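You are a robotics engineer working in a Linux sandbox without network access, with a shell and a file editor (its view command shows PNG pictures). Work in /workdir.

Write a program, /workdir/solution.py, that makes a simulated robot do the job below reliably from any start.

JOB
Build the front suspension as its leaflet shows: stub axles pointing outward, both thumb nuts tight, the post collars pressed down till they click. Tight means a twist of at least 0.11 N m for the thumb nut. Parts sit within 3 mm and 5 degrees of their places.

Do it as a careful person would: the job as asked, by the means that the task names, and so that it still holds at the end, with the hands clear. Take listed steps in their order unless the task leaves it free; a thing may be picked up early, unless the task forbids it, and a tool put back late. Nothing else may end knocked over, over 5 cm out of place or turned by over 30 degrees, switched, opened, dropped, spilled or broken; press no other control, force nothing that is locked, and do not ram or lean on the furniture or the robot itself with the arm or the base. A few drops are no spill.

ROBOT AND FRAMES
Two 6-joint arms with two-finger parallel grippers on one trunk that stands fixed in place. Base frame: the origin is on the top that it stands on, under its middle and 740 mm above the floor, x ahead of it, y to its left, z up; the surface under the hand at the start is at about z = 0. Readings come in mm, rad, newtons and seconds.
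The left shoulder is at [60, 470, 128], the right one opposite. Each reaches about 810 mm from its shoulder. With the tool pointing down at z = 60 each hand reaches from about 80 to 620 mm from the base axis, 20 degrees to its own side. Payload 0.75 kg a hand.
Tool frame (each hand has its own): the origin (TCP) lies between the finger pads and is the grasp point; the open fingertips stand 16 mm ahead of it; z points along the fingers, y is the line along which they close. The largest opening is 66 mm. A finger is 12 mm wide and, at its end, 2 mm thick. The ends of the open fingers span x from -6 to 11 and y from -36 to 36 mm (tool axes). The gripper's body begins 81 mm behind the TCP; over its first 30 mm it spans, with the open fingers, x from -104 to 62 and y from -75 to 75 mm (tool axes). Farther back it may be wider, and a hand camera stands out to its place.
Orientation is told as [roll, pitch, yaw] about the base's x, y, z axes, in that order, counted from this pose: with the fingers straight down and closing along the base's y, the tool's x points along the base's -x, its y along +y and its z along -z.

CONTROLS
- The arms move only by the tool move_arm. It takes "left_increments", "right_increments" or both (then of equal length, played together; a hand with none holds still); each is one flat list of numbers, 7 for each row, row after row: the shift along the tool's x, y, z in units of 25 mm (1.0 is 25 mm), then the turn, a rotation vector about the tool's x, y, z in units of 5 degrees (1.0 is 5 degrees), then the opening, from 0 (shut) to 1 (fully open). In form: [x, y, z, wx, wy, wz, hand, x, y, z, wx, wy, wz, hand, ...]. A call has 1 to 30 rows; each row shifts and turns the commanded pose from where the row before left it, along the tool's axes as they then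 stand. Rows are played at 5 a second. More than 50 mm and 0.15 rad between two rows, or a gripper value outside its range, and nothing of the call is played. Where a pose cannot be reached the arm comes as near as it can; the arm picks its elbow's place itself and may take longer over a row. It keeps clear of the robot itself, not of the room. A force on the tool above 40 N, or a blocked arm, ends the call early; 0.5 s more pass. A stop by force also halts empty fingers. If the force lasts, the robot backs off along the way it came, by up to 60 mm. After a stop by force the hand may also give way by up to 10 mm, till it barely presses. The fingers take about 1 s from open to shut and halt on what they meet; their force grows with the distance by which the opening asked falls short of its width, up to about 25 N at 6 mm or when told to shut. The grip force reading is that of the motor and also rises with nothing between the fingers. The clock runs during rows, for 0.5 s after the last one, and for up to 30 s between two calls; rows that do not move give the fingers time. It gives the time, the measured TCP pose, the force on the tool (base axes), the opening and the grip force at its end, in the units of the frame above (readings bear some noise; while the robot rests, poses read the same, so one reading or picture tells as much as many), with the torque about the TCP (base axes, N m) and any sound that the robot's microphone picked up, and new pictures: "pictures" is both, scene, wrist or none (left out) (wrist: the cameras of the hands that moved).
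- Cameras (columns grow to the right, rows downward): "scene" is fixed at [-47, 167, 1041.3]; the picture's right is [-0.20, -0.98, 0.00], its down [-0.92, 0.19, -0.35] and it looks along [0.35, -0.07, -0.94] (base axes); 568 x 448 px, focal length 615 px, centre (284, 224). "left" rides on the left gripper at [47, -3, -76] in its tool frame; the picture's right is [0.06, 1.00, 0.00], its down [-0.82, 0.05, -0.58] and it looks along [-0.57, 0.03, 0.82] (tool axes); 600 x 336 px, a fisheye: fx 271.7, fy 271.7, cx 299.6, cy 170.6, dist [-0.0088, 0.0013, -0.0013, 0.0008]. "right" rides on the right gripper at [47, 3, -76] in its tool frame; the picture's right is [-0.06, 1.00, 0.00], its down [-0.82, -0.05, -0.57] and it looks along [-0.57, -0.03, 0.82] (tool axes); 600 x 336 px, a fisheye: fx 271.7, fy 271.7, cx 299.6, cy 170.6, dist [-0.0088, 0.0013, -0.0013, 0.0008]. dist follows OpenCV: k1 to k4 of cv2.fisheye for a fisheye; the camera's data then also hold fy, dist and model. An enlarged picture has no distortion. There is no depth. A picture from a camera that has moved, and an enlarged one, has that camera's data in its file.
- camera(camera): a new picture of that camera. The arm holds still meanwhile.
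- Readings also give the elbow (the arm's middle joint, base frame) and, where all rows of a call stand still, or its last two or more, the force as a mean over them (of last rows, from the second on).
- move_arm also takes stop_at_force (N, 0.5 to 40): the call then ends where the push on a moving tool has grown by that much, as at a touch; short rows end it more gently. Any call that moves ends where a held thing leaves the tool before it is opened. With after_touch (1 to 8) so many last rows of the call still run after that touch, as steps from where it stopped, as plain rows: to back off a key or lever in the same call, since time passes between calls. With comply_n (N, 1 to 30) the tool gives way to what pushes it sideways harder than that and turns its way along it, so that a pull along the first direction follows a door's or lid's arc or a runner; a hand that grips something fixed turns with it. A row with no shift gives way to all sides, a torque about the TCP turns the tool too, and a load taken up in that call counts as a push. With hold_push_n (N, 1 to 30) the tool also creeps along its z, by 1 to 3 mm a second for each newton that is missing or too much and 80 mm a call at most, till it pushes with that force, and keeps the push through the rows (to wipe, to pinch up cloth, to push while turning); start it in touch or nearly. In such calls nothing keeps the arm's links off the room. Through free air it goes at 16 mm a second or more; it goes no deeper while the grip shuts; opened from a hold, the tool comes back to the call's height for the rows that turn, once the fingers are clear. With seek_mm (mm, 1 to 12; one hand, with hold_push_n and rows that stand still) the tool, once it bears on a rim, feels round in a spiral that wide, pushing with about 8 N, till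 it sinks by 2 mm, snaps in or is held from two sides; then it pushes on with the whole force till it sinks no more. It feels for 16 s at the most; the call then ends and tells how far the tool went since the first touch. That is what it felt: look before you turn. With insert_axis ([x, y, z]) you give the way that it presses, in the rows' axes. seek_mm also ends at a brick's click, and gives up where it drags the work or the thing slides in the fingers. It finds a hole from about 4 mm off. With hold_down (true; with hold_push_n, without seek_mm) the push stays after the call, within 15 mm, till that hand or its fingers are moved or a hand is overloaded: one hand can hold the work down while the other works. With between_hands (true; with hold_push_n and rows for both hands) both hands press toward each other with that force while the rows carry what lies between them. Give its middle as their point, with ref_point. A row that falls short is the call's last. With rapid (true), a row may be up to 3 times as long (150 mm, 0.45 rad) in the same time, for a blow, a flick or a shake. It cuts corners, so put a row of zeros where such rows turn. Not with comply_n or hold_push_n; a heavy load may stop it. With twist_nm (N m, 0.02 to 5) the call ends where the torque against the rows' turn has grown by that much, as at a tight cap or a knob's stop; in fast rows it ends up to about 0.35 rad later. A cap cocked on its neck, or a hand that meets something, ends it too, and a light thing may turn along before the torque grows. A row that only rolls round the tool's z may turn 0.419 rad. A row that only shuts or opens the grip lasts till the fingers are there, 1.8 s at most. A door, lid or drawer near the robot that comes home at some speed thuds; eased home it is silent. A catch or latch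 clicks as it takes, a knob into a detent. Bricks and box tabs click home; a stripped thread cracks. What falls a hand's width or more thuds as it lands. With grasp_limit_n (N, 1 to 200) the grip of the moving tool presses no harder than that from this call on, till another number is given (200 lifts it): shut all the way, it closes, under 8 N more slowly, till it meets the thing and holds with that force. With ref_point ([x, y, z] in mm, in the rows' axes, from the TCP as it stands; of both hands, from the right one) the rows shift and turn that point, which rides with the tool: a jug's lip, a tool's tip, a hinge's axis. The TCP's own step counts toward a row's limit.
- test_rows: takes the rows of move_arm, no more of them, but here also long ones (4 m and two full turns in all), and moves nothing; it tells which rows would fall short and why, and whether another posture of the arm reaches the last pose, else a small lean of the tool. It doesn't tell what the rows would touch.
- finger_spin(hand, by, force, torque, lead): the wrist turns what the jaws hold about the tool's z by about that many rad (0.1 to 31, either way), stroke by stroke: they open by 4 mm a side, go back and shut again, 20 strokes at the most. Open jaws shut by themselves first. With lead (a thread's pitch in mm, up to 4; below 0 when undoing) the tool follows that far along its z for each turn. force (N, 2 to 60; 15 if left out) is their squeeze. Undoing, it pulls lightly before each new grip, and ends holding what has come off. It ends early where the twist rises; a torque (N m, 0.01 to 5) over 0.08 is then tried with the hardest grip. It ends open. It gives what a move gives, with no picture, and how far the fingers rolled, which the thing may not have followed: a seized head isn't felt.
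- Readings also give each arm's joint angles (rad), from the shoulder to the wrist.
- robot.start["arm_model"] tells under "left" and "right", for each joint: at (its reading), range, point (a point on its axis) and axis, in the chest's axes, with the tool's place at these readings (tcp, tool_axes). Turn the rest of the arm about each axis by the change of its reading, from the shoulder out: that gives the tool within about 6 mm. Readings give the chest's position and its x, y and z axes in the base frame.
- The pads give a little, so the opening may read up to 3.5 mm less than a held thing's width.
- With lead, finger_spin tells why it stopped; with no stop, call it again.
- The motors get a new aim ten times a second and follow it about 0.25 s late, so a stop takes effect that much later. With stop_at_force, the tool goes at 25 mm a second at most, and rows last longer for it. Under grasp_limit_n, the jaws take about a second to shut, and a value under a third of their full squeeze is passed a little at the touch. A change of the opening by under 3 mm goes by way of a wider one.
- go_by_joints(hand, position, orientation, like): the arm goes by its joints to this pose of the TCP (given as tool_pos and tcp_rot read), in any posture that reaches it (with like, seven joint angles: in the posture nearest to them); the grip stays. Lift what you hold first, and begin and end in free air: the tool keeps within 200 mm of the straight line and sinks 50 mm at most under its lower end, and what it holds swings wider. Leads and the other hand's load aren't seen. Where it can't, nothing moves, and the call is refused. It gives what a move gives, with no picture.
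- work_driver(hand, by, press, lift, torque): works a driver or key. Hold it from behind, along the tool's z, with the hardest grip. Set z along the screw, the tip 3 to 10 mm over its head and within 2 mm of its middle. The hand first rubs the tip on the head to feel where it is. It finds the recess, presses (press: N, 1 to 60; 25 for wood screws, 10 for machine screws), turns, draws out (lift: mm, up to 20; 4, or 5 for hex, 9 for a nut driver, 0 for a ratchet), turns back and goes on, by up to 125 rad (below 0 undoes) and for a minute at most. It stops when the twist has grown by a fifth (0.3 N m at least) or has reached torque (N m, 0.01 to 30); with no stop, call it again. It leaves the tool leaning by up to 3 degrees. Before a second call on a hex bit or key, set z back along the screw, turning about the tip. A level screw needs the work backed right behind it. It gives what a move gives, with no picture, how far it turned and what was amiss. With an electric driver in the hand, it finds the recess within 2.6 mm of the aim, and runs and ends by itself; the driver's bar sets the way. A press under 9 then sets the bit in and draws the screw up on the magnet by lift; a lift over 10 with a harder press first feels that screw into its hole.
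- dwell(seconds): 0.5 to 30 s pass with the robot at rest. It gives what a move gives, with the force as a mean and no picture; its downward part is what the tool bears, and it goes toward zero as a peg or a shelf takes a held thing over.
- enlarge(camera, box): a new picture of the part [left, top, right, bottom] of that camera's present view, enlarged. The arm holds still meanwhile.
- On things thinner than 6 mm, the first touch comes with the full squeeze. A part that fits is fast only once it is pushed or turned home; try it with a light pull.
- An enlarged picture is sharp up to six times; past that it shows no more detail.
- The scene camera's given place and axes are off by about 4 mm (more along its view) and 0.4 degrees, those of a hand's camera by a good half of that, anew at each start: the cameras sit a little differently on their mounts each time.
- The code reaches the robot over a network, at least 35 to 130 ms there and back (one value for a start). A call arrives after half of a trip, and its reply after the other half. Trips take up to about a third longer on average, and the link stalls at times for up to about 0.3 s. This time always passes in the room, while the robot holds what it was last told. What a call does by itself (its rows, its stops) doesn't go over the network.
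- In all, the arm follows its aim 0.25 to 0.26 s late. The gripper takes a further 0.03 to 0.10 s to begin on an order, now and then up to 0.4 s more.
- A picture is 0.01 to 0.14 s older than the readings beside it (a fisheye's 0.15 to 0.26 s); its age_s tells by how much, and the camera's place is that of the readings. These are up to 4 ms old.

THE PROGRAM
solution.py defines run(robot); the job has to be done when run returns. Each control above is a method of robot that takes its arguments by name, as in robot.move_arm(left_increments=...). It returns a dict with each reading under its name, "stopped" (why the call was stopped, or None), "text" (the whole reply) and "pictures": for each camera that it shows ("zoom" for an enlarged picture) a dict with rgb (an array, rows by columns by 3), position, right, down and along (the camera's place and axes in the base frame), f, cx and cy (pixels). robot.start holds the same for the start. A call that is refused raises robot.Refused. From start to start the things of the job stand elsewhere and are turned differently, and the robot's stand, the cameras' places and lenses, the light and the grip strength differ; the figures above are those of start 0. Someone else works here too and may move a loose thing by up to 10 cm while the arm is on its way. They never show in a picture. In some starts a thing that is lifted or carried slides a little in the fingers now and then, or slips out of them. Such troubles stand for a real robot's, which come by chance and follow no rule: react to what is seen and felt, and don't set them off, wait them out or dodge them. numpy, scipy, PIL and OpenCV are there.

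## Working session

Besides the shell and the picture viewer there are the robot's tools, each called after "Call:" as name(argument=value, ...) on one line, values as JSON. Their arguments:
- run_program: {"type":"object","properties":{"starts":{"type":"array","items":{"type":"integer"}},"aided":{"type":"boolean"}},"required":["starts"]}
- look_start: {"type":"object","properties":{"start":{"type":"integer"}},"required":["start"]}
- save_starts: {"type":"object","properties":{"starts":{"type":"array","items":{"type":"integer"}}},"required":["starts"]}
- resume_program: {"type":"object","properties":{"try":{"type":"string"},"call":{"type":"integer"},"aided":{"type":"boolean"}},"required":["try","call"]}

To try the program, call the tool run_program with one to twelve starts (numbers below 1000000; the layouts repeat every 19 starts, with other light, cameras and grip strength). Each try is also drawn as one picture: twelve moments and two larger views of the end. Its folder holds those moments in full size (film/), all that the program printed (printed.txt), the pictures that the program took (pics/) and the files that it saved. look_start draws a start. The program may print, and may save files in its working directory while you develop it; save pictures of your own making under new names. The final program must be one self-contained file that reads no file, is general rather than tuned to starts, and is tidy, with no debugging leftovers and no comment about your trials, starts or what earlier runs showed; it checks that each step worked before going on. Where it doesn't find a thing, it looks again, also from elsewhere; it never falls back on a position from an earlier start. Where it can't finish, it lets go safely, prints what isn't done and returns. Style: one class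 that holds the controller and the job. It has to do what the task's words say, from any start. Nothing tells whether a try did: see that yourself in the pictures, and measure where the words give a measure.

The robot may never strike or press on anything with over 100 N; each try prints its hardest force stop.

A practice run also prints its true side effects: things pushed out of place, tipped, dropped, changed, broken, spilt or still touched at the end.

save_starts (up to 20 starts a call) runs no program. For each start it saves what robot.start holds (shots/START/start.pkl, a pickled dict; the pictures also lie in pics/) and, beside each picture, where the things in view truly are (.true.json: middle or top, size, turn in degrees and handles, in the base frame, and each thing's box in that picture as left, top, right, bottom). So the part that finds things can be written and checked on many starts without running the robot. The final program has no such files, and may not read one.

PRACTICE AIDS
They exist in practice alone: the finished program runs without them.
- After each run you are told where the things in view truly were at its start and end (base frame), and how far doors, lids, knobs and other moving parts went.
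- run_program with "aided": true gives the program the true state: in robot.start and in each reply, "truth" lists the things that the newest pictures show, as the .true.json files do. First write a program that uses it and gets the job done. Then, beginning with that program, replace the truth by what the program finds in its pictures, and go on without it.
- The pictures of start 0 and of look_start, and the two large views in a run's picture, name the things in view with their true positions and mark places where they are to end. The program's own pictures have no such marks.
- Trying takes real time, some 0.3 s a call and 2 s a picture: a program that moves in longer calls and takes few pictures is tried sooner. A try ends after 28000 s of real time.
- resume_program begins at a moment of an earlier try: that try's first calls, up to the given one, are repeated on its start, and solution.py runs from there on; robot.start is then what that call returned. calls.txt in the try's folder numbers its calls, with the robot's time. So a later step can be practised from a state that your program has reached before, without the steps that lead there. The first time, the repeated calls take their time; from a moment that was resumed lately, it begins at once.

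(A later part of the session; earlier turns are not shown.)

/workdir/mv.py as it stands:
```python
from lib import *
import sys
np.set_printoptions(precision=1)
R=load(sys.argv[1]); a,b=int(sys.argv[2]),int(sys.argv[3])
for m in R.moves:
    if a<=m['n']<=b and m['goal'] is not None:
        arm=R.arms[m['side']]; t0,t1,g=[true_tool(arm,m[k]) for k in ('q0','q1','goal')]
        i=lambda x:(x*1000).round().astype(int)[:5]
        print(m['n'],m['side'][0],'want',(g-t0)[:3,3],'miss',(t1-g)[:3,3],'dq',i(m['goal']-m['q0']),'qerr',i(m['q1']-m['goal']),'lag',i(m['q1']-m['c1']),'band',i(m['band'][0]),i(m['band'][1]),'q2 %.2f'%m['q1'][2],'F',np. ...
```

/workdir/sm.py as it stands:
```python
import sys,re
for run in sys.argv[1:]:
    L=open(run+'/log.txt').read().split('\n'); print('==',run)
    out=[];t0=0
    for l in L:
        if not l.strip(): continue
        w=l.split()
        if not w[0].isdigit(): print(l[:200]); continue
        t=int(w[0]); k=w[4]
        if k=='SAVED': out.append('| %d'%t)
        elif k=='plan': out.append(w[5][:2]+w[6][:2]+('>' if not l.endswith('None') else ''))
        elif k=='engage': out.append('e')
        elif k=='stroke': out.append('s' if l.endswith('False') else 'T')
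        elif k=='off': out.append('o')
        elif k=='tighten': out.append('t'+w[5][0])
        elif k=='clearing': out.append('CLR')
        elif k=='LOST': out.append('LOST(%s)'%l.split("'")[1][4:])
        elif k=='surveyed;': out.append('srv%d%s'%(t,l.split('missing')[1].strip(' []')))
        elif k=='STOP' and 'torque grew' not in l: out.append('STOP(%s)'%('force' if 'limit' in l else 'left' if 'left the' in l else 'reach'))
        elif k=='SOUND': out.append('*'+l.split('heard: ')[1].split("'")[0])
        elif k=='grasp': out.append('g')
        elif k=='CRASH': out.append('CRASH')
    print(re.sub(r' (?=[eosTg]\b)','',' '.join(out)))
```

```bash
cd /workdir; cp -r src old/src_029; python sm.py runs/029_*
```

```text
== runs/029_start59
srv131 | 131 riblgeeg | 206 riblge | 257 lowi LOST(lower wishbone is not where it was) srv273 lowigee | 322 lowi>g lowige | 409 lestge | 459 ristgeeeee | 553 kispge | 606 kispge | 665 upwige | 707 upwi>g upwi LOST(upper wishbone is not where it was) srv754 upwi LOST(upper wishbone is not where it was) srv773 upwi LOST(upper wishbone is not where it was) srv792 upwi LOST(upper wishbone is not where it was) srv811 upwi LOST(upper wishbone is not where it was) srv829 upwi LOST(upper wishbone is not where it was) srv849 upwi LOST(upper wishbone is not where it was) srv868 upwi LOST(upper wishbone is not where it was) srv888 upwi LOST(upper wishbone is not where it was) srv908 upwi LOST(upper wishbone is not where it was) srv926 upwi LOST(upper wishbone is not where it was) srv946
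== runs/029_start60
srv168 | 168 riblge | 224 riblge | 275 lowige | 326 lowige | 382 lestge | 437 ristge | 483 kispge | 541 kispge | 591 upwige | 641 upwige | 693 crbrge | 736 thnuge tlsssssssssTT | 981 thnuge trsssssssssTT | 1219 fobuge | 1284 buplge | 1329 pocoge *snap | 1385 pocogee *snap
== runs/029_start62
srv154 | 154 riblge | 203 riblge | 252 lowige | 306 lowige | 355 lestge | 407 ristge | 453 kispge | 508 kispge | 553 upwigeeeeee | 646 upwige | 695 crbrge | 735 thnuge tlsssssssssTT | 979 thnuge trsssssssssToooo trTT | 1266 fobuge | 1314 buplge | 1362 pocoge *snap | 1412 pocoge *snap
== runs/029_start63
srv210 | 210 CLR bupl>g riblge | 294 riblge | 350 lowige | 396 lowige | 447 lestge | 490 rist>g ristge | 566 kispge | 621 kisp>g kispge | 705 upwige | 756 upwige | 803 crbrge | 850 thnug LOST(fingers have not closed on the thumb nut) srv883 thnuge tlsssssssssTT | 1116 thnuge trsssssssssTT | 1351 fobuge | 1414 buplge | 1464 pocoge *snap | 1510 pocogee *snap
== runs/029_start65
srv226 | 226 CLR lest>g CLR crbr>g riblge | 338 riblge | 382 lowige | 441 lowi>g lowige | 526 lestge | 572 ristge | 620 kispge | 670 kispge | 721 upwige | 770 upwigee | 838 crbrgee | 898 thnuge trsssssssssTsoTo trsoosTossssooo STOP(left)s trTssTT | 1475 thnuge trsssssssssTsTT | 1730 fobuge | 1775 buplgee | 1831 pocoge *snap | 1876 pocoge *snap
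== runs/029_start66
srv130 | 130 riblge | 177 riblge | 221 lowige | 272 lowige | 320 lestgee | 376 ristge | 419 kispge | 477 kispge | 524 upwige | 563 upwige | 604 crbrge | 644 thnu LOST(thumb nut is not where it was) srv665 thnugee tlsssssssssToT | 944 thnuge trsssssssssTT | 1165 fobuge | 1217 buplge | 1267 pocoge *snap | 1308 pocoge *snap
== runs/029_start67
srv150 | 150 riblge | 204 riblge | 251 lowi>g lowigee | 349 lowige | 402 lestge | 451 ristge | 503 kispge | 554 kisp>g kispge | 634 upwigee | 686 upwige | 729 crbrge | 776 thnuge tlsssssssssTT | 990 thnuge trsssssssssT STOP(left)sooo troTT | 1319 fobuge | 1368 buplge | 1411 pocoge *snap | 1456 pocoge *snap
== runs/029_start70
srv141 | 141 CLR kisp>g ribl>g riblge | 268 riblg LOST(fingers have not closed on the riser block) srv296 riblge | 348 lowi>g lowige | 442 lowigee | 510 lestge | 563 ristge | 612 kisp>g kispge | 713 kispg LOST(fingers have not closed on the kingpin spring) srv743 kispge | 798 upwige | 838 upwig STOP(left) LOST(upper wishbone slipped out of the hand) srv1350'upper wishbone' srv1817'upper wishbone'
== runs/029_start72
srv173 | 173 riblge | 230 riblge | 275 lowige | 321 lowige | 371 lestge | 414 ristge | 459 kispge | 509 kisp>g kispgee | 599 upwige | 643 upwige | 688 crbrge | 729 thnugee tlsssssssssssTss tlTsTsssssTssssT tlssTT | 1321 thnuge trsssssssssToooo trooToooooT | 1696 fobuge | 1755 buplge | 1798 pocoge *snap | 1844 pocoge *snap
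== runs/029_start73
srv162 | 162 CLR kisp>g riblge | 243 riblge | 297 lowige | 344 lowige | 394 lestgeeee | 467 ristge | 520 kispge | 580 kispge | 634 upwige | 682 upwige | 729 crbrge | 776 thnuge tlsssssssssTsTss tlssssssssssssTT | 1324 thnu>g thnugeee tlsssssssssTsTT | 1653 fobu LOST(foam bumper is not where it was) srv1675 fobugee | 1737 buplge | 1786 pocoge *snap | 1834 pocoge *snap
== runs/029_start74
srv147 | 147 riblge | 206 riblgee | 263 lowige | 313 lowige | 365 lestge | 416 ristge | 465 kispge | 521 kispge | 575 upwi>g upwige | 650 upwige | 691 crbrge | 740 thnugee tlssssssssssTT | 1004 thnug LOST(fingers have not closed on the thumb nut) srv1039 thnuge trsssssssssTT | 1294 fobuge | 1346 buplge | 1392 pocoge *snap | 1440 pocogee *snap
== runs/029_start75
srv203 | 203 CLR upwi>g riblge | 282 riblge | 330 lowige | 376 lowi>g lowige | 466 lestge | 523 ristge | 566 kispge | 621 kispge | 674 upwige | 721 upwigeeeee | 828 crbrgee | 886 thnugee trsssssssssTT | 1120 thnuge tlsssssssssToT | 1366 fobuge | 1417 buplge | 1466 pocoge *snap | 1518 pocoge *snap
```

```bash
cd /workdir; awk '$1>=707 && $1<=795' runs/029_start59/log.txt | cut -c1-170; echo; awk '$1>=838 && $1<=900' runs/029_start70/log.txt | cut -c1-220; echo; for s in 65 72 73 62; do echo $s; grep -E "pinch" runs/029_start$s/log.txt | head -1 | cut -c1-120; done; for s in runs/029*; do grep -m1 " grasp " $s/log.txt | awk '{printf "%s ", $NF}'; done
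```

```text
 707  68 c432 v80 check upper wishbone 0.48 643.95 [-0.28 -0.39  0.51 -1.66  0.62 -0.47] [0.48 0.48] 0.45
 707  68 c432 v80 SAVED
 707  69 c432 v80 plan upper wishbone [ 348.15 -135.81    0.  ] right 0.00 0.00 [132.5  25.9]
 716  69 c436 v81 inspect upper wishbone 0.56 [ 0.05 -0.05  0.1 ] [ 0.23  0.59  0.38 -0.32 -0.13  0.13]
 721  69 c439 v81 grasp 13.20 [-0.07  0.33 -0.3  -0.02  0.08 -0.28] 26.10
 724  70 c442 v82 grip upper wishbone 0.51 328.16 [ 0.08 -0.3  -0.77  0.95  0.9   0.43] 13.20 0.51 0.51
 728  70 c445 v83 grip upper wishbone 0.59 325.37 [ 0.08  0.01 -0.3   0.17 -0.02 -0.07] 13.20 0.59 0.57
 731  70 c446 v83 put [129.85  26.54   0.51]
 734  70 c449 v83 plan upper wishbone [129.85  26.54   0.  ] left 0.00 0.00 None
 744  71 c453 v84 inspect upper wishbone 0.53 [ 0.07 -0.06 -0.27] [-0.04  0.63 -0.08 -0.27 -0.07  0.32]
 744  71 c453 v84 LOST LookupError('the upper wishbone is not where it was') [131.6   25.74  57.25]
 754  75 c459 v85 surveyed; missing []
 754  75 c459 v85 plan upper wishbone [129.98  26.77   0.  ] left 0.00 0.00 None
 762  75 c462 v86 inspect upper wishbone 0.54 [ 0.06 -0.06 -0.28] [ 0.35  0.6   0.06 -0.31 -0.07  0.11]
 762  75 c462 v86 LOST LookupError('the upper wishbone is not where it was') [132.9   27.25  57.95]
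 773  80 c468 v87 surveyed; missing []
 773  80 c468 v87 plan upper wishbone [129.72  26.3    0.  ] left 0.00 0.00 None
 782  81 c471 v88 inspect upper wishbone 0.53 [ 0.07 -0.06 -0.28] [-0.31  0.28 -0.05 -0.25 -0.08  0.13]
 782  81 c471 v88 LOST LookupError('the upper wishbone is not where it was') [131.91  27.85  56.55]
 792  85 c477 v89 surveyed; missing []
 792  85 c477 v89 plan upper wishbone [130.02  26.51   0.  ] left 0.00 0.00 None

 838  84 c480 v86 check upper wishbone 0.49 668.34 [ 0.15 -0.63  0.58 -2.46  1.13  0.04] [0.46 0.46] 0.43
 838  84 c480 v86 SAVED
 838  84 c480 v86 plan upper wishbone [ 299.51 -233.66    0.  ] right 0.00 0.00 None
 847  85 c484 v87 inspect upper wishbone 0.58 [ 0.04 -0.03  0.07] [-0.48 -0.19  0.24 -0.24 -0.14  0.07]
 855  85 c489 v87 grasp 13.30 [ 0.64 -0.64 -0.88 -0.    0.23 -0.1 ] 33.00
 858  85 c492 v88 grip upper wishbone 0.59 292.59 [ 0.36  0.02 -0.67  0.8   0.68  0.15] 12.90 0.59 0.55
 861  85 c493 v88 STOP move_arm stopped in row 10 (right hand): the held thing left the tool; the commanded pose is now the measured one []
 862  85 c494 v88 LOST LookupError('the upper wishbone slipped out of the hand') [370.69 -93.22 102.69]

65
 962 111 c573 v107 pinch [ 1.71 -0.08  8.65] 14.40 [ 4. 18. 47. 22.] 23.00
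72
 786  83 c483 v95 pinch [-0.16 -0.49  9.27] 14.80 [ 8.  7. 51. 19.] 27.80
73
 840  78 c508 v94 pinch [-0.38 -0.14  7.02] 15.00 [11. -2. 45. 11.] 23.10
62
 789  75 c482 v91 pinch [ 0.22 -0.51  8.23] 14.70 [ 5.  1. 47. 22.] 32.70
26.20 33.50 33.30 33.00 22.70 32.60 33.00 32.80 27.50 23.40 31.30 30.50 
```

```bash
cd /workdir; awk '$1>=985 && $1<=1130' runs/029_start73/log.txt | grep -v -E " press " | sed -e 's/STOP move_arm stopped in/STOP/; s/(left hand).*//; s/(right hand).*//' | cut -d' ' -f2- | cut -c1-90
```

```text
991  79 c578 v94 rolled [1.26 0.29 6.42] -2.08 14.70
992  79 c579 v94 stroke [1.36 0.42 6.43] -2.08 14.70 False
 79 c584 v94 pinch [-0.36 -0.61  8.79] 14.70 [11. -2. 45. 11.] 23.50
 79 c586 v94 STOP row 5 
 79 c587 v94 rolled [-0.94 -0.48  8.5 ] 1.53 14.70
 79 c589 v94 STOP row 4 
 79 c593 v94 stroke [-3.25  0.67  8.7 ] 0.99 14.40 True
 79 c596 v94 pinch [-0.26 -0.04  9.39] 15.00 [11. -2. 45. 11.] 22.90
 79 c598 v94 STOP row 3 
 79 c599 v94 rolled [-0.77 -0.34  8.38] 1.83 14.70
 79 c602 v94 stroke [-5.75  0.08  8.77] 1.14 13.10 False
 79 c607 v94 pinch [-0.1   0.29  9.61] 15.00 [11. -2. 45. 11.] 23.20
 79 c609 v94 STOP row 3 
 79 c610 v94 rolled [0.51 0.79 8.52] 1.85 14.70
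 79 c612 v94 STOP row 3 
 79 c616 v94 stroke [0.38 0.47 8.91] 1.37 14.70 True
 79 c619 v94 pinch [0.05 0.27 9.4 ] 15.00 [11. -2. 45. 11.] 23.10
 79 c621 v94 STOP row 3 
 79 c622 v94 rolled [0.43 0.57 9.11] 1.77 14.70
 79 c625 v94 stroke [1.04 0.43 9.4 ] 1.08 15.00 False
 79 c630 v94 pinch [0.28 0.58 8.61] 15.00 [11. -2. 45. 11.] 22.80
 79 c632 v94 STOP row 3 
 79 c633 v94 rolled [0.38 0.78 8.51] 2.05 15.00
 79 c636 v94 stroke [ 1.75  0.74 10.22] 1.35 14.70 False
 80 c641 v95 check thumb nut 0.36 143.68 [ 0.32  0.2   1.31  0.69 -0.12 -0.23] [0.35 0.36]
 80 c644 v96 chassis 0.77 613.94 [ 0.04  0.15  0.7   0.09 -0.    0.1 ]
 80 c644 v96 tighten left 0.00
 80 c648 v96 pinch [0.19 0.88 9.03] 15.00 [10.  1. 44. 17.] 23.20
 80 c650 v96 STOP row 4 
 80 c651 v96 rolled [1.6  1.38 7.84] 1.73 14.70
 80 c654 v96 stroke [1.85 0.11 8.92] 1.04 15.00 False
 80 c659 v96 pinch [-0.06  0.08  9.52] 15.00 [10.  1. 44. 17.] 23.20
 80 c661 v96 STOP row 3 
 80 c662 v96 rolled [-0.06  0.52  9.34] 2.03 15.00
 80 c665 v96 stroke [-0.97 -0.05 10.44] 1.34 14.70 False
 80 c669 v96 pinch [-0.04  0.11  8.12] 15.00 [10.  1. 44. 17.] 22.90
 80 c671 v96 STOP row 5 
 80 c672 v96 rolled [1.68 1.53 7.57] 1.73 14.70
```

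```bash
cd /workdir; export OMP_NUM_THREADS=1; f() { awk -v a=$2 -v b=$3 '$1>=a && $1<=b' runs/029_start$1/log.txt | sed -e 's/STOP move_arm stopped in/STOP/; s/(left hand).*//; s/(right hand).*//' | awk '{$2="";$4=""; print}' | cut -c1-90; }; f 62 1160 1245; n=$(grep " off " runs/029_start62/log.txt | head -1 | awk '{print substr($3,2)}'); python mv.py runs/029_start62 $((n-9)) $((n+3)) | cut -c1-190; echo; f 72 985 1060
```

```text
1167  c668  pinch [-0.66 0.1 7.83] 14.70 [-1. 28. 43. 38.] 33.20
1168  c669  press [-0.7 0.08 7.85]
1169  c670  STOP row 3
1170  c671  rolled [-0.49 0.19 7.75] -1.85 14.70
1174  c673  STOP row 7
1178  c676  STOP row 4
1180  c678  stroke [-0.68 0.65 7.95] -1.50 14.70 True
1192  c687  off [ 1.2 3.18 17.87]
1202  c694  off [ 0.84 2.19 13.59]
1212  c701  off [ 1.4 2.83 16.76]
1223  c708  off [ 1.16 1.77 14.66]
1225  c711  check thumb nut 0.35 144.06 [ 0.09 0.13 0.48 -0.25 -0.62 0.75] [0.35 0.35] 0.3
1228  c714  chassis 0.71 801.35 [ 0.13 0.02 0.15 0.07 -0.03 -0.08]
1228  c714  tighten right 0.00
1237  c719  pinch [0.14 0.16 8.55] 14.70 [-0. 13. 45. 27.] 33.10
1238  c720  press [0.47 0.03 8.43]
1238  c721  STOP row 2
1239  c722  rolled [ 1.09 -0.17 8.3 ] -2.06 14.30
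1242  c724  STOP row 3
1244  c727  STOP row 3
63 l want [-156.1  -44.5   -5.9] miss [ 1.  -0.5  3.1] dq [568 -41 120  -3 101] qerr [ -1  -3 -11  -4   2] lag [-3 34 -4  2 -5] band [-2  1  6 -3 -7] [ 2 37 18  6 -1] q2 1.48 F [  3.3 -10.8 
66 l want [281.  141.4  -4. ] miss [ 0.4 -1.4 -1.1] dq [-1009   148  -249    -2  -235] qerr [ 5  2  1 -4 -4] lag [ 7  2 16  0 -4] band [-3  1  0 -4 -6] [ 1 35 15  4 -1] q2 1.23 F [-11.2   2.
69 l want [-64.9  31.  -75.7] miss [-1.5 -1.5  2.5] dq [ -33 -365  668    1 -477] qerr [ 4 -7 -2  3  5] lag [ 9 29 -1 -2  2] band [-2  2  1 -4 -7] [ 5 36 16  1 -3] q2 1.90 F [ 9.4 -3.6  3.3]
70 r want [65.1 36.  75.8] miss [ 1.  -0.1 -0.7] dq [  42  375 -679    8  482] qerr [-2  4 -3  1  1] lag [-5 -4 24 -2 -9] band [ -4  -9   4  -3 -10] [ 1 26 27  5  1] q2 1.22 F [-10.6  -4.2  
73 r want [-66.1 -33.6 -76.6] miss [ 1.2 -1.5  0.1] dq [ -35 -375  683   -6 -485] qerr [-4  5 -5 -3  4] lag [-3 32 -2  1  5] band [ -4  -6   3  -2 -10] [ 1 27 25  5  1] q2 1.90 F [8.6 3.6 3.
74 l want [  31.7 -231.1 -143.5] miss [2.3 1.6 1.9] dq [ 509  610 -285   -4 -319] qerr [-6  0 -7 -1  9] lag [-7  2 -6  0  6] band [-2  2  1 -4 -7] [ 5 36 16  1 -3] q2 1.61 F [ 2. -1.  4.]

989  c584  stroke [-3.11 -2.37 8.28] 1.55 14.20 True
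995  c589  pinch [-0.16 -0.6 8.49] 14.80 [ 8. 7. 51. 19.] 27.70
996  c590  press [-0.04 -0.6 8.47]
997  c591  STOP row 3
998  c592  rolled [0.15 0.02 7.94] 1.98 14.80
1005  c595  stroke [1.88 0.74 8.81] 1.29 14.80 False
1011  c600  pinch [-0.04 -0.59 7.95] 14.80 [ 8. 7. 51. 19.] 28.40
1012  c601  press [-0.04 -0.56 7.92]
1013  c602  STOP row 3
1014  c603  rolled [-0.44 -1. 7.77] 1.95 14.50
1021  c606  stroke [-5.5 -1.83 7.85] 1.26 13.00 False
1026  c611  check thumb nut 0.36 143.86 [ 0.01 0.22 0.91 0.03 -0.08 0.02] [0.35 0.35] 0.36
1029  c614  chassis 0.76 614.03 [-0.15 0.29 0.1 -0.01 -0.03 -0.04]
1029  c614  tighten left 0.00
1036  c619  pinch [-0.16 -0.18 9.46] 14.80 [ 6. 5. 50. 17.] 27.90
1037  c620  press [-0.16 -0.18 9.36]
1038  c621  STOP row 3
1039  c622  rolled [-0.77 -0.93 9.02] 1.93 14.50
1041  c624  STOP row 3
1048  c628  stroke [-3.73 -2.14 9.36] 1.46 14.20 True
1052  c632  pinch [ 0.12 -0.02 8.01] 15.00 [ 6. 5. 50. 17.] 27.80
1054  c633  press [ 0.15 -0.03 8. ]
1055  c634  STOP row 3
1056  c635  rolled [0.63 0.84 7.33] 1.91 14.80
```

View /workdir/runs/029_start70/film.png

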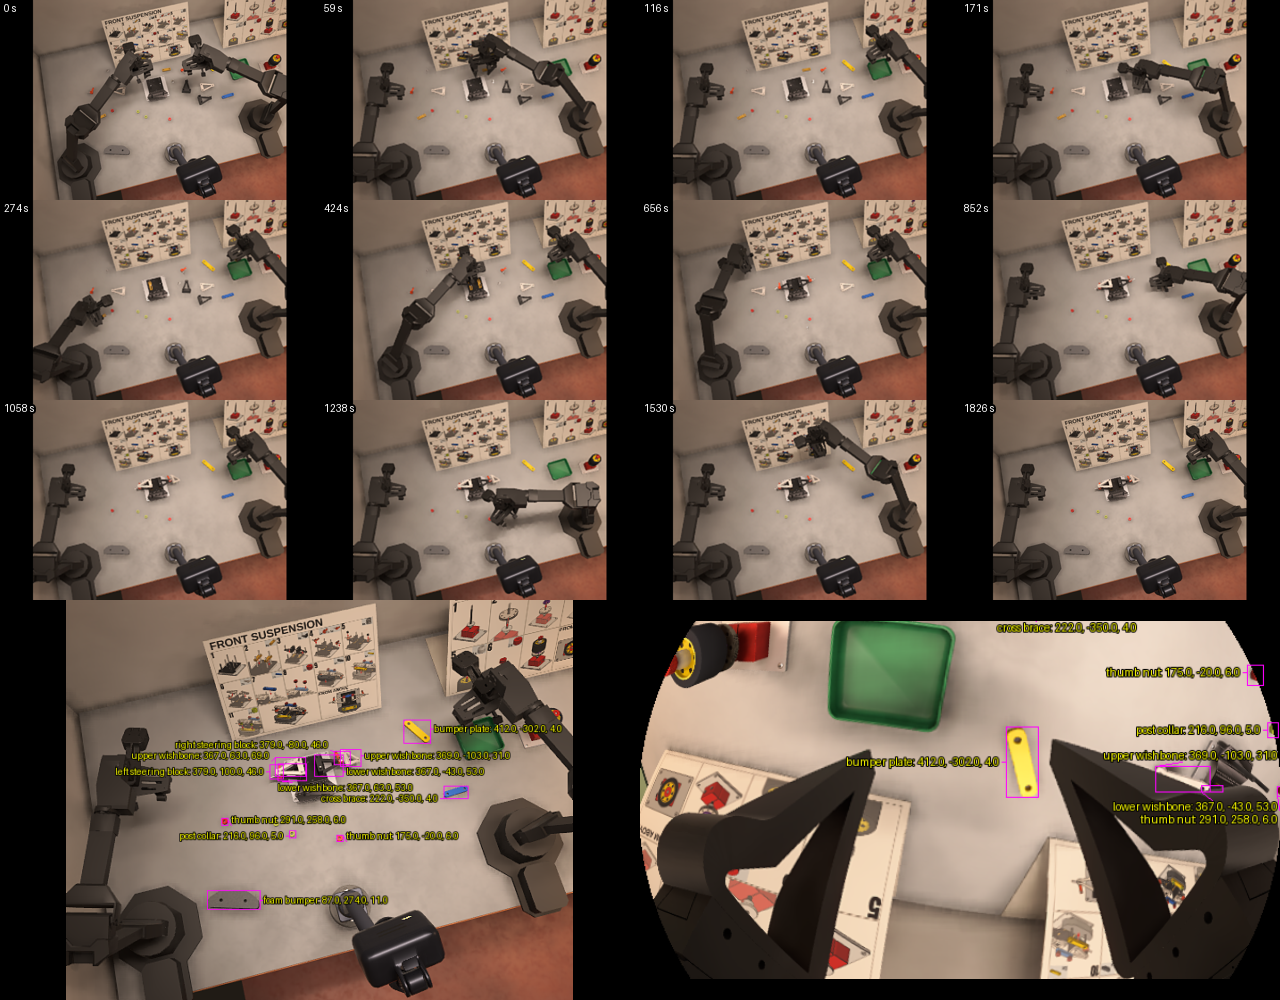

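```bash
cd /workdir; export OMP_NUM_THREADS=1; f() { echo "-- $1"; awk -v a=$2 -v b=$3 '$1>=a && $1<=b' runs/029_start$1/log.txt | grep -E "$4" | awk '{$2="";$4=""; print}' | sed -E 's/\[-?[0-9.]+, .*//' | cut -c1-125; }; P="engage|sink|check|base|chassis|plan"; f 59 459 553 "$P"; f 62 553 646 "$P"; f 75 721 828 "$P"; f 73 394 467 "$P"; grep -B2 "have not closed" runs/029*/log.txt | grep -v LOST | awk '{$2="";$4=""; print}' | cut -c12-140
```

```text
-- 59
459  c268  check left steering block 0.55 448.99 [ 0.1 0.2 -0.81 -1.28 0.31 0.01] [0.55 0.55] 0.23
459  c268  plan right steering block [436.1 -76.67 0. ] right 1.35 8.00 None
488  c283  chassis 0.61 472.62 [ 0.07 -0.23 0.27 -0.05 -0.07 -0.03]
488  c283  base 0.57 324.30 [-0.05 0.2 0.11 -0.21 0.2 0.16]
498  c291  engage 0 0 [ 0.42 -0.84 2.05]
500  c292  sink 5 [ 0.71 0.03 -2.24] 
501  c293  sink 8 [ 0.81 -0.17 -2.64] 
511  c301  engage 0 0 [0.11 0.12 1.86]
513  c302  sink 5 [ 0.38 1.15 -1.02] 
523  c310  engage 1.10 0.00 [0.99 0.71 4.78]
525  c311  sink 5 [ 0.58 0.9 -0.9 ] 
535  c319  engage 0.55 0.95 [-0.78 -0.38 4.14]
537  c320  sink 5 [-0.9 0.45 -1.15] 
542  c324  engage -0.55 0.95 [0.3 0.17 3.67]
544  c325  sink 5 [ 0.47 -0.57 -5.43] 
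547  c326  sink 2 [-0.6 0.19 -1.04] 
553  c331  check right steering block 0.51 434.78 [-0.68 0.6 -0.95 1.5 0.29 -0.05] [0.51 0.51] 0.19
553  c331  plan kingpin spring [239.12 205.11 0. ] left 0.00 0.00 None
-- 62
553  c323  check right steering block 0.63 318.03 [ 0.08 0.09 -0.39 0.59 0.48 -0.19] [0.07 0.06] 0.63
553  c323  plan upper wishbone [334.38 238.48 0. ] left 0.00 0.00 None
574  c336  chassis 0.82 266.93 [ 0.04 0.16 0.09 -0.08 -0.12 -0.01]
574  c336  base 0.50 364.26 [ 0.06 -0.05 -0.06 -0.29 -0.14 0.43]
582  c342  engage 0 0 [0.11 0.14 3.43 0.11 0.15 3.55 0.11 0.14 3.2 ]
583  c343  sink 5 [ 0.94 -0.61 0.68 0.94 -0.61 0.86 0.95 -0.62 0.3 ] 
593  c351  engage 0 0 [ 0.48 -0.93 4. 0.48 -0.96 4.04 0.54 -0.95 3.84]
595  c352  sink 5 [-0.3 -0.65 -0.55 -0.31 -0.69 -0.32 -0.21 -0.68 -1.02] 
606  c360  engage 1.10 0.00 [-0.41 -0.01 2.88 -0.41 -0.09 2.93 -0.26 -0.05 2.81]
608  c361  sink 5 [-0.03 -1.1 0.55 -0.04 -0.78 0.74 -0.61 -0.95 0.03] 
618  c369  engage 0.55 0.95 [-0.2 -0.03 1.49 -0.2 0.01 1.5 -0.27 -0.01 1.44]
619  c370  sink 5 [ 0.88 -1.02 0.27 0.87 -0.98 0.44 0.82 -1.01 0.01] 
627  c376  engage -0.55 0.95 [-0.34 0.15 2.94 -0.34 0.16 2.92 -0.35 0.16 2.92]
628  c377  sink 5 [-0.34 -0.67 -1.31 -0.34 -0.68 -1.14 -0.32 -0.68 -1.64] 
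634  c382  engage -1.10 0.00 [ 0.14 -0.23 3.11 0.14 -0.14 3.1 -0.02 -0.19 3.09]
636  c383  sink 5 [ 0.27 0.26 -3.74 0.27 0.24 -3.7 0.31 0.25 -3.91] 
639  c384  sink 2 [-0.46 -0.19 1.89 -0.46 -0.2 1.87 -0.44 -0.2 1.68] 
641  c385  sink 5 [-0.33 -0.41 1.34 -0.33 -0.46 1.38 -0.24 -0.44 1.05] 
646  c390  check upper wishbone 0.50 629.53 [-0.39 -0.83 0.88 -1.77 0.54 -0.59] [0.5 0.5] 0.47
646  c390  plan upper wishbone [ 307.33 -246.12 0. ] right 0.00 0.00 None
-- 75
721  c401  check upper wishbone 0.52 523.84 [-0.32 -0.37 0.92 -0.69 0.64 0.2 ] [0.52 0.52] 0.52
721  c401  plan upper wishbone [211.32 201.64 0. ] left 0.32 0.00 None
751  c415  chassis 0.84 359.53 [ 0.15 0.1 0.2 -0.02 -0.09 -0.03]
751  c415  base 0.46 414.58 [-0.15 -0.09 -0.15 -0.55 0.19 -0.18]
762  c423  engage 0 0 [0.32 0.72 2.94 0.32 0.64 2.81 0.45 0.68 2.92]
764  c424  sink 5 [-0.52 -0.14 -0.65 -0.52 -0.03 -0.7 -0.72 -0.09 -0.39] 
774  c432  engage 0 0 [-0.42 -0.76 4.17 -0.42 -0.83 4.15 -0.29 -0.8 4.46]
776  c433  sink 5 [-0.79 0.37 -1.46 -0.79 0.34 -1.51 -0.74 0.35 -1.42] 
785  c440  engage 1.10 0.00 [-0.32 -0.09 2.92 -0.32 -0.1 2.97 -0.31 -0.1 3.05]
787  c441  sink 5 [ 0.63 -0.66 1.26 0.63 -0.62 1.02 0.55 -0.64 2.05] 
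797  c449  engage 0.55 0.95 [0.81 0.19 4.37 0.81 0.25 4.22 0.72 0.22 4.21]
799  c450  sink 5 [1.28 0.06 1.31 1.28 0.17 1.06 1.09 0.12 1.75] 
810  c458  engage -0.55 0.95 [ 0.68 -0.03 3.64 0.69 0.01 3.5 0.62 -0.01 3.6 ]
811  c459  sink 5 [-0.87 -0.34 -3.27 -0.88 -0.49 -3.28 -0.62 -0.42 -3.01] 
813  c460  sink 8 [-0.23 -0.04 -7.07 -0.23 -0.13 -7.14 -0.06 -0.09 -6.96] 
816  c461  sink 2 [-0.68 0.34 1.72 -0.68 0.29 1.8 -0.6 0.32 1.62] 
818  c462  sink 5 [-0.53 0.34 1.61 -0.53 0.28 1.6 -0.44 0.31 1.81] 
820  c463  sink 9 [-0.62 0.3 1.63 -0.62 0.25 1.62 -0.53 0.27 1.95] 
822  c464  sink 14 [-0.55 0.15 1.65 -0.55 0.16 1.5 -0.57 0.16 2.3 ] 
828  c469  check upper wishbone 0.50 649.43 [ 0.16 -0.41 1.05 -1.57 -0.72 0.46] [0.5 0.5] 0.49
828  c469  plan cross brace [ 52.65 -155.26 0. ] right 0.00 0.00 None
-- 73
394  c219  check lower wishbone 0.48 703.09 [-0.05 0.38 0.22 -0.12 0.09 -0.08] [0.48 0.48] 0.48
394  c219  plan left steering block [224.67 370.53 0. ] left 0.84 8.00 None
417  c233  chassis 0.47 257.23 [ 0.02 -0.36 0.11 -0.01 -0.17 0.01]
417  c233  base 0.63 222.32 [-0.15 -0.04 -0.12 -0.44 -0.15 -0. ]
427  c241  engage 0 0 [-0.38 1.37 0.86]
429  c242  sink 5 [-0.33 -1.75 -0.54] 
439  c250  engage 0 0 [-0.96 0.48 1.83]
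441  c251  sink 5 [ 0.13 -1.33 -0.79] 
447  c256  engage 1.10 0.00 [-0.32 0.06 2.89]
449  c257  sink 5 [ 0.55 -0.66 -1.29] 
455  c262  engage 0.55 0.95 [-0.1 -0.33 2.67]
457  c263  sink 5 [-0.3 0.1 -3. ] 
458  c264  sink 8 [-0.23 -0.07 -8.73] 
462  c265  sink 2 [ 0.25 0.37 -0.93] 
467  c270  check left steering block 0.49 419.78 [ 0.45 0.28 0.11 -0.93 0.24 0.06] [0.49 0.49] 0.46
467  c270  plan right steering block [ 437.29 -262.07 0. ] right 0.00 0.00 None
art63/log.txt-  102  v98 inspect thumb nut 0.29 [ 1.4 -0.12 -0.79] [ 0.68 -0.47 -0.16 0.05 -0.04 0.58]
art63/log.txt-  103  v98 grasp 26.30 [-0.51 -0.51 -1.78 0.25 0.04 -0.15] 0.20

art70/log.txt-  42  v32 inspect riser block 0.76 [ 0.22 -0.82 0.09] [-0.26 -0.47 -0.06 0.03 -0.07 0.14]
art70/log.txt-  42  v32 grasp 0.00 [ 0.59 0.88 0.05 0.1 -0.03 0.01] 24.90

art70/log.txt-  74  v73 inspect kingpin spring 0.50 [-0. 0.04 0.31] [-0.74 0.11 -0.75 -0.01 -0.14 1.8 ]
art70/log.txt-  74  v73 grasp 22.80 [-0.28 0.03 -2.14 -0.29 0.17 -0.33] 0.00

art74/log.txt-1015  c579  inspect thumb nut 0.31 [ 1.45 -0.13 -0.89] [ 0.04 -0.44 -0.33 0.01 0.08 -0.64]
art74/log.txt-1028  c588  grasp 25.70 [ 0.14 0.65 -2.96 -0.29 -0.07 0.06] 0.20
```

```bash
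cd /workdir; wc -l src/*.py dev/*.py; cat mk.sh; cat dev/hooks.py; cat dev/x_build.py; cat ed.py
```

```text
   256 src/a_geom.py
   158 src/b_shapes.py
   181 src/c_view.py
   123 src/d_arm.py
   364 src/e_ctl.py
    87 src/f_find.py
    89 src/g_hold.py
   373 src/h_job.py
    34 dev/base.py
    77 dev/hooks.py
    38 dev/kin.py
    41 dev/models.py
     2 dev/x_build.py
    33 dev/x_close.py
    25 dev/x_col.py
    24 dev/x_fric.py
    23 dev/x_gbj.py
    22 dev/x_nut.py
    18 dev/x_nut2.py
    27 dev/x_nut3.py
    14 dev/x_survey.py
  2009 total
#!/bin/bash
cd /workdir; cat src/*.py dev/hooks.py $(for n in "$@"; do echo dev/$n.py; done) > solution.py; python -m py_compile solution.py && rm -rf __pycache__

import pickle, time, os, glob
np.set_printoptions(precision=2, suppress=True, linewidth=250)
LOG = open('log.txt', 'w')
T0 = time.time()
def say(*a):
    print('%4.0f %3.0f c%d v%d' % (B.reply['time_s'], time.process_time(), B.robot.n, len(B.views) - 1), *['%.2f' % x if isinstance(x, float) else x for x in a], file=LOG, flush=True)
class Counter:
    def __init__(self, robot): self.r, self.n, self.start, self.Refused = robot, 0, robot.start, robot.Refused
    def __getattr__(self, name):
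        def f(**a):
            self.n += 1
            return getattr(self.r, name)(**a)
        return f
class Dev(SuspensionBuilder):
    views = []
    tag = ''
    def note(self, *a): self.save() if a[0] == 'step' else self.report() if a[0] == 'prepared' else say(*a)
    def look(self, arm, points=None, frame=None):
        v = super().look(arm, points, frame)
        v.n = len(self.views)
        self.views.append(dict(side=arm.side, q=v.q, f=v.f, centre=v.centre, width=arm.width, tag=self.tag, error=arm.error.copy(),
                               held=arm.held and arm.held.kind.name, grip=arm.grip, chassis=self.chassis, call=self.robot.n,
                               parts=[(p.kind.name, p.place, p.fitted) for p in self.parts]))
        return v
    def survey(self, kinds, around=None):
        self.tag = 'survey'; super().survey(kinds, around); self.tag = ''; say('surveyed; missing', [p.kind.name for p in self.parts if p.place is None])
    def call(self, control, **a):
        r = super().call(control, **a)
        if r['stopped'] or 'out of reach' in r['text']: say('STOP', control, r['stopped'], [l for l in r['text'].split('\n') if 'reach' in l])
        snd = [l for l in r['text'].split('\n') if any(w in l.lower() for w in ('sound', 'click', 'thud', 'crack', 'microph', 'heard'))]
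        if snd: say('SOUND', snd, {k: v for k, v in r.items() if 'sound' in k})
        return r
    moves = []
    def glide(self, arm, waypoints, **o):
        rec = dict(side=arm.side, q0=arm.q.copy(), c0=arm.command.copy(), band=arm.band.copy(), goal=np.array(waypoints[-1]) if len(waypoints) else None, o=o, n=self.robot.n + 1, tag=self.tag, held=bool(arm.held))
        r = super().glide(arm, waypoints, **o)
        self.moves.append({**rec, 'q1': arm.q.copy(), 'c1': arm.command.copy(), 'F': self.reply[arm.side + '_force'], 'T': self.reply[arm.side + '_torque']})
        return r
    def state(self):
        ix = lambda x, L: next((k for k, y in enumerate(L) if y is x), None)
        return dict(arms=[{**a.__dict__, 'held': ix(a.held, self.parts)} for a in self.arms], chassis=self.chassis, cov=self.covariance, leaf=[(s is LEAFLET, p) for s, p in self.leaflets], strays=self.strays,
                    sight=[(a.side, q, p, w) for a, q, p, w in self.sightings], parts=[{k: v for k, v in p.__dict__.items() if k != 'kind'} for p in self.parts],
                    steps=[ix(s.part, self.parts) for s in self.steps], active=ix(self.active, self.arms))
    def save(self):
        os.makedirs('st', exist_ok=True); pickle.dump(self.state(), open('st/%d.pkl' % self.robot.n, 'wb')); say('SAVED')
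    def restore(self, f):
        d = pickle.load(open(f, 'rb')); self.robot.n = int(os.path.basename(f)[:-4])
        self.arms = [Record(**{'sense': np.sign(a['axes'][0, 2]), **a, 'held': None if a['held'] is None else self.parts[a['held']]}) for a in d['arms']]
        self.chassis, self.covariance = d['chassis'], d['cov']
        self.leaflets = [(LEAFLET if s else LEAFLET_ZONE, p) for s, p in d.get('leaf', [])]; self.strays = d['strays']
        self.sightings = [(self.arms[s == 'right'], q, p, w) for s, q, p, w in d['sight']]
        for p, e in zip(self.parts, d['parts']): p.__dict__.update(e)
        for s, k in zip(self.steps, d['steps']): s.part = None if k is None else self.parts[k]
        self.active = None if d['active'] is None else self.arms[d['active']]
    def dump(self):
        pickle.dump(dict(moves=self.moves, views=self.views, arms=[{k: v for k, v in a.__dict__.items() if k != 'held'} for a in self.arms], chassis=self.chassis, leaf=[(s is LEAFLET, p) for s, p in self.leaflets],
                         sight=[(a.side, q, p, w) for a, q, p, w in self.sightings]), open('dump.pkl', 'wb'))
    def report(self):
        for arm in self.arms:
            say(arm.side, 'off', np.degrees(arm.error[:6]), 'cam', arm.error[6:9], np.degrees(arm.error[9:12]), 'foot', arm.error[12:15], np.degrees(arm.error[15:]))
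        say('chassis', self.chassis[:2, 3], np.degrees(yaw_of(self.chassis)))
        E = np.array([twist_of(inv(self.sighting_rates(a, q)[0]) @ p) for a, q, p, w in self.sightings])
        say('resid', np.sqrt((E ** 2).mean(0)) * [1, 1, 1, 57, 57, 57], 'max', abs(E[:, :3]).max())
def main(robot, body, state=None):
    global B
    if state:
        start = robot.start; robot.start = pickle.load(open('/workdir/shots/0/start.pkl', 'rb'))
    B = Dev(Counter(robot))
    if state:
        B.restore(state); B.reply = robot.start = start
    try:
        body(B)
    except Exception:
        import traceback; print("CRASH", traceback.format_exc().replace("\n", " | ")[-500:]); say("CRASH", traceback.format_exc())
    finally:
        B.dump(); print('wall %.0f cpu %.0f' % (time.time() - T0, time.process_time()))
def body(b): b.build()
def run(robot): main(robot, body)
def sub(f,old,new):
    f='/workdir/src/'+f+'.py' if '/' not in f else f
    s=open(f).read(); assert s.count(old)>=1,(f,old); open(f,'w').write(s.replace(old,new))
def between(f,a,b,new):
    f='/workdir/src/'+f+'.py'
    s=open(f).read(); i=s.index(a); j=s.index(b,i) if b else len(s); open(f,'w').write(s[:i]+new+s[j:])
```

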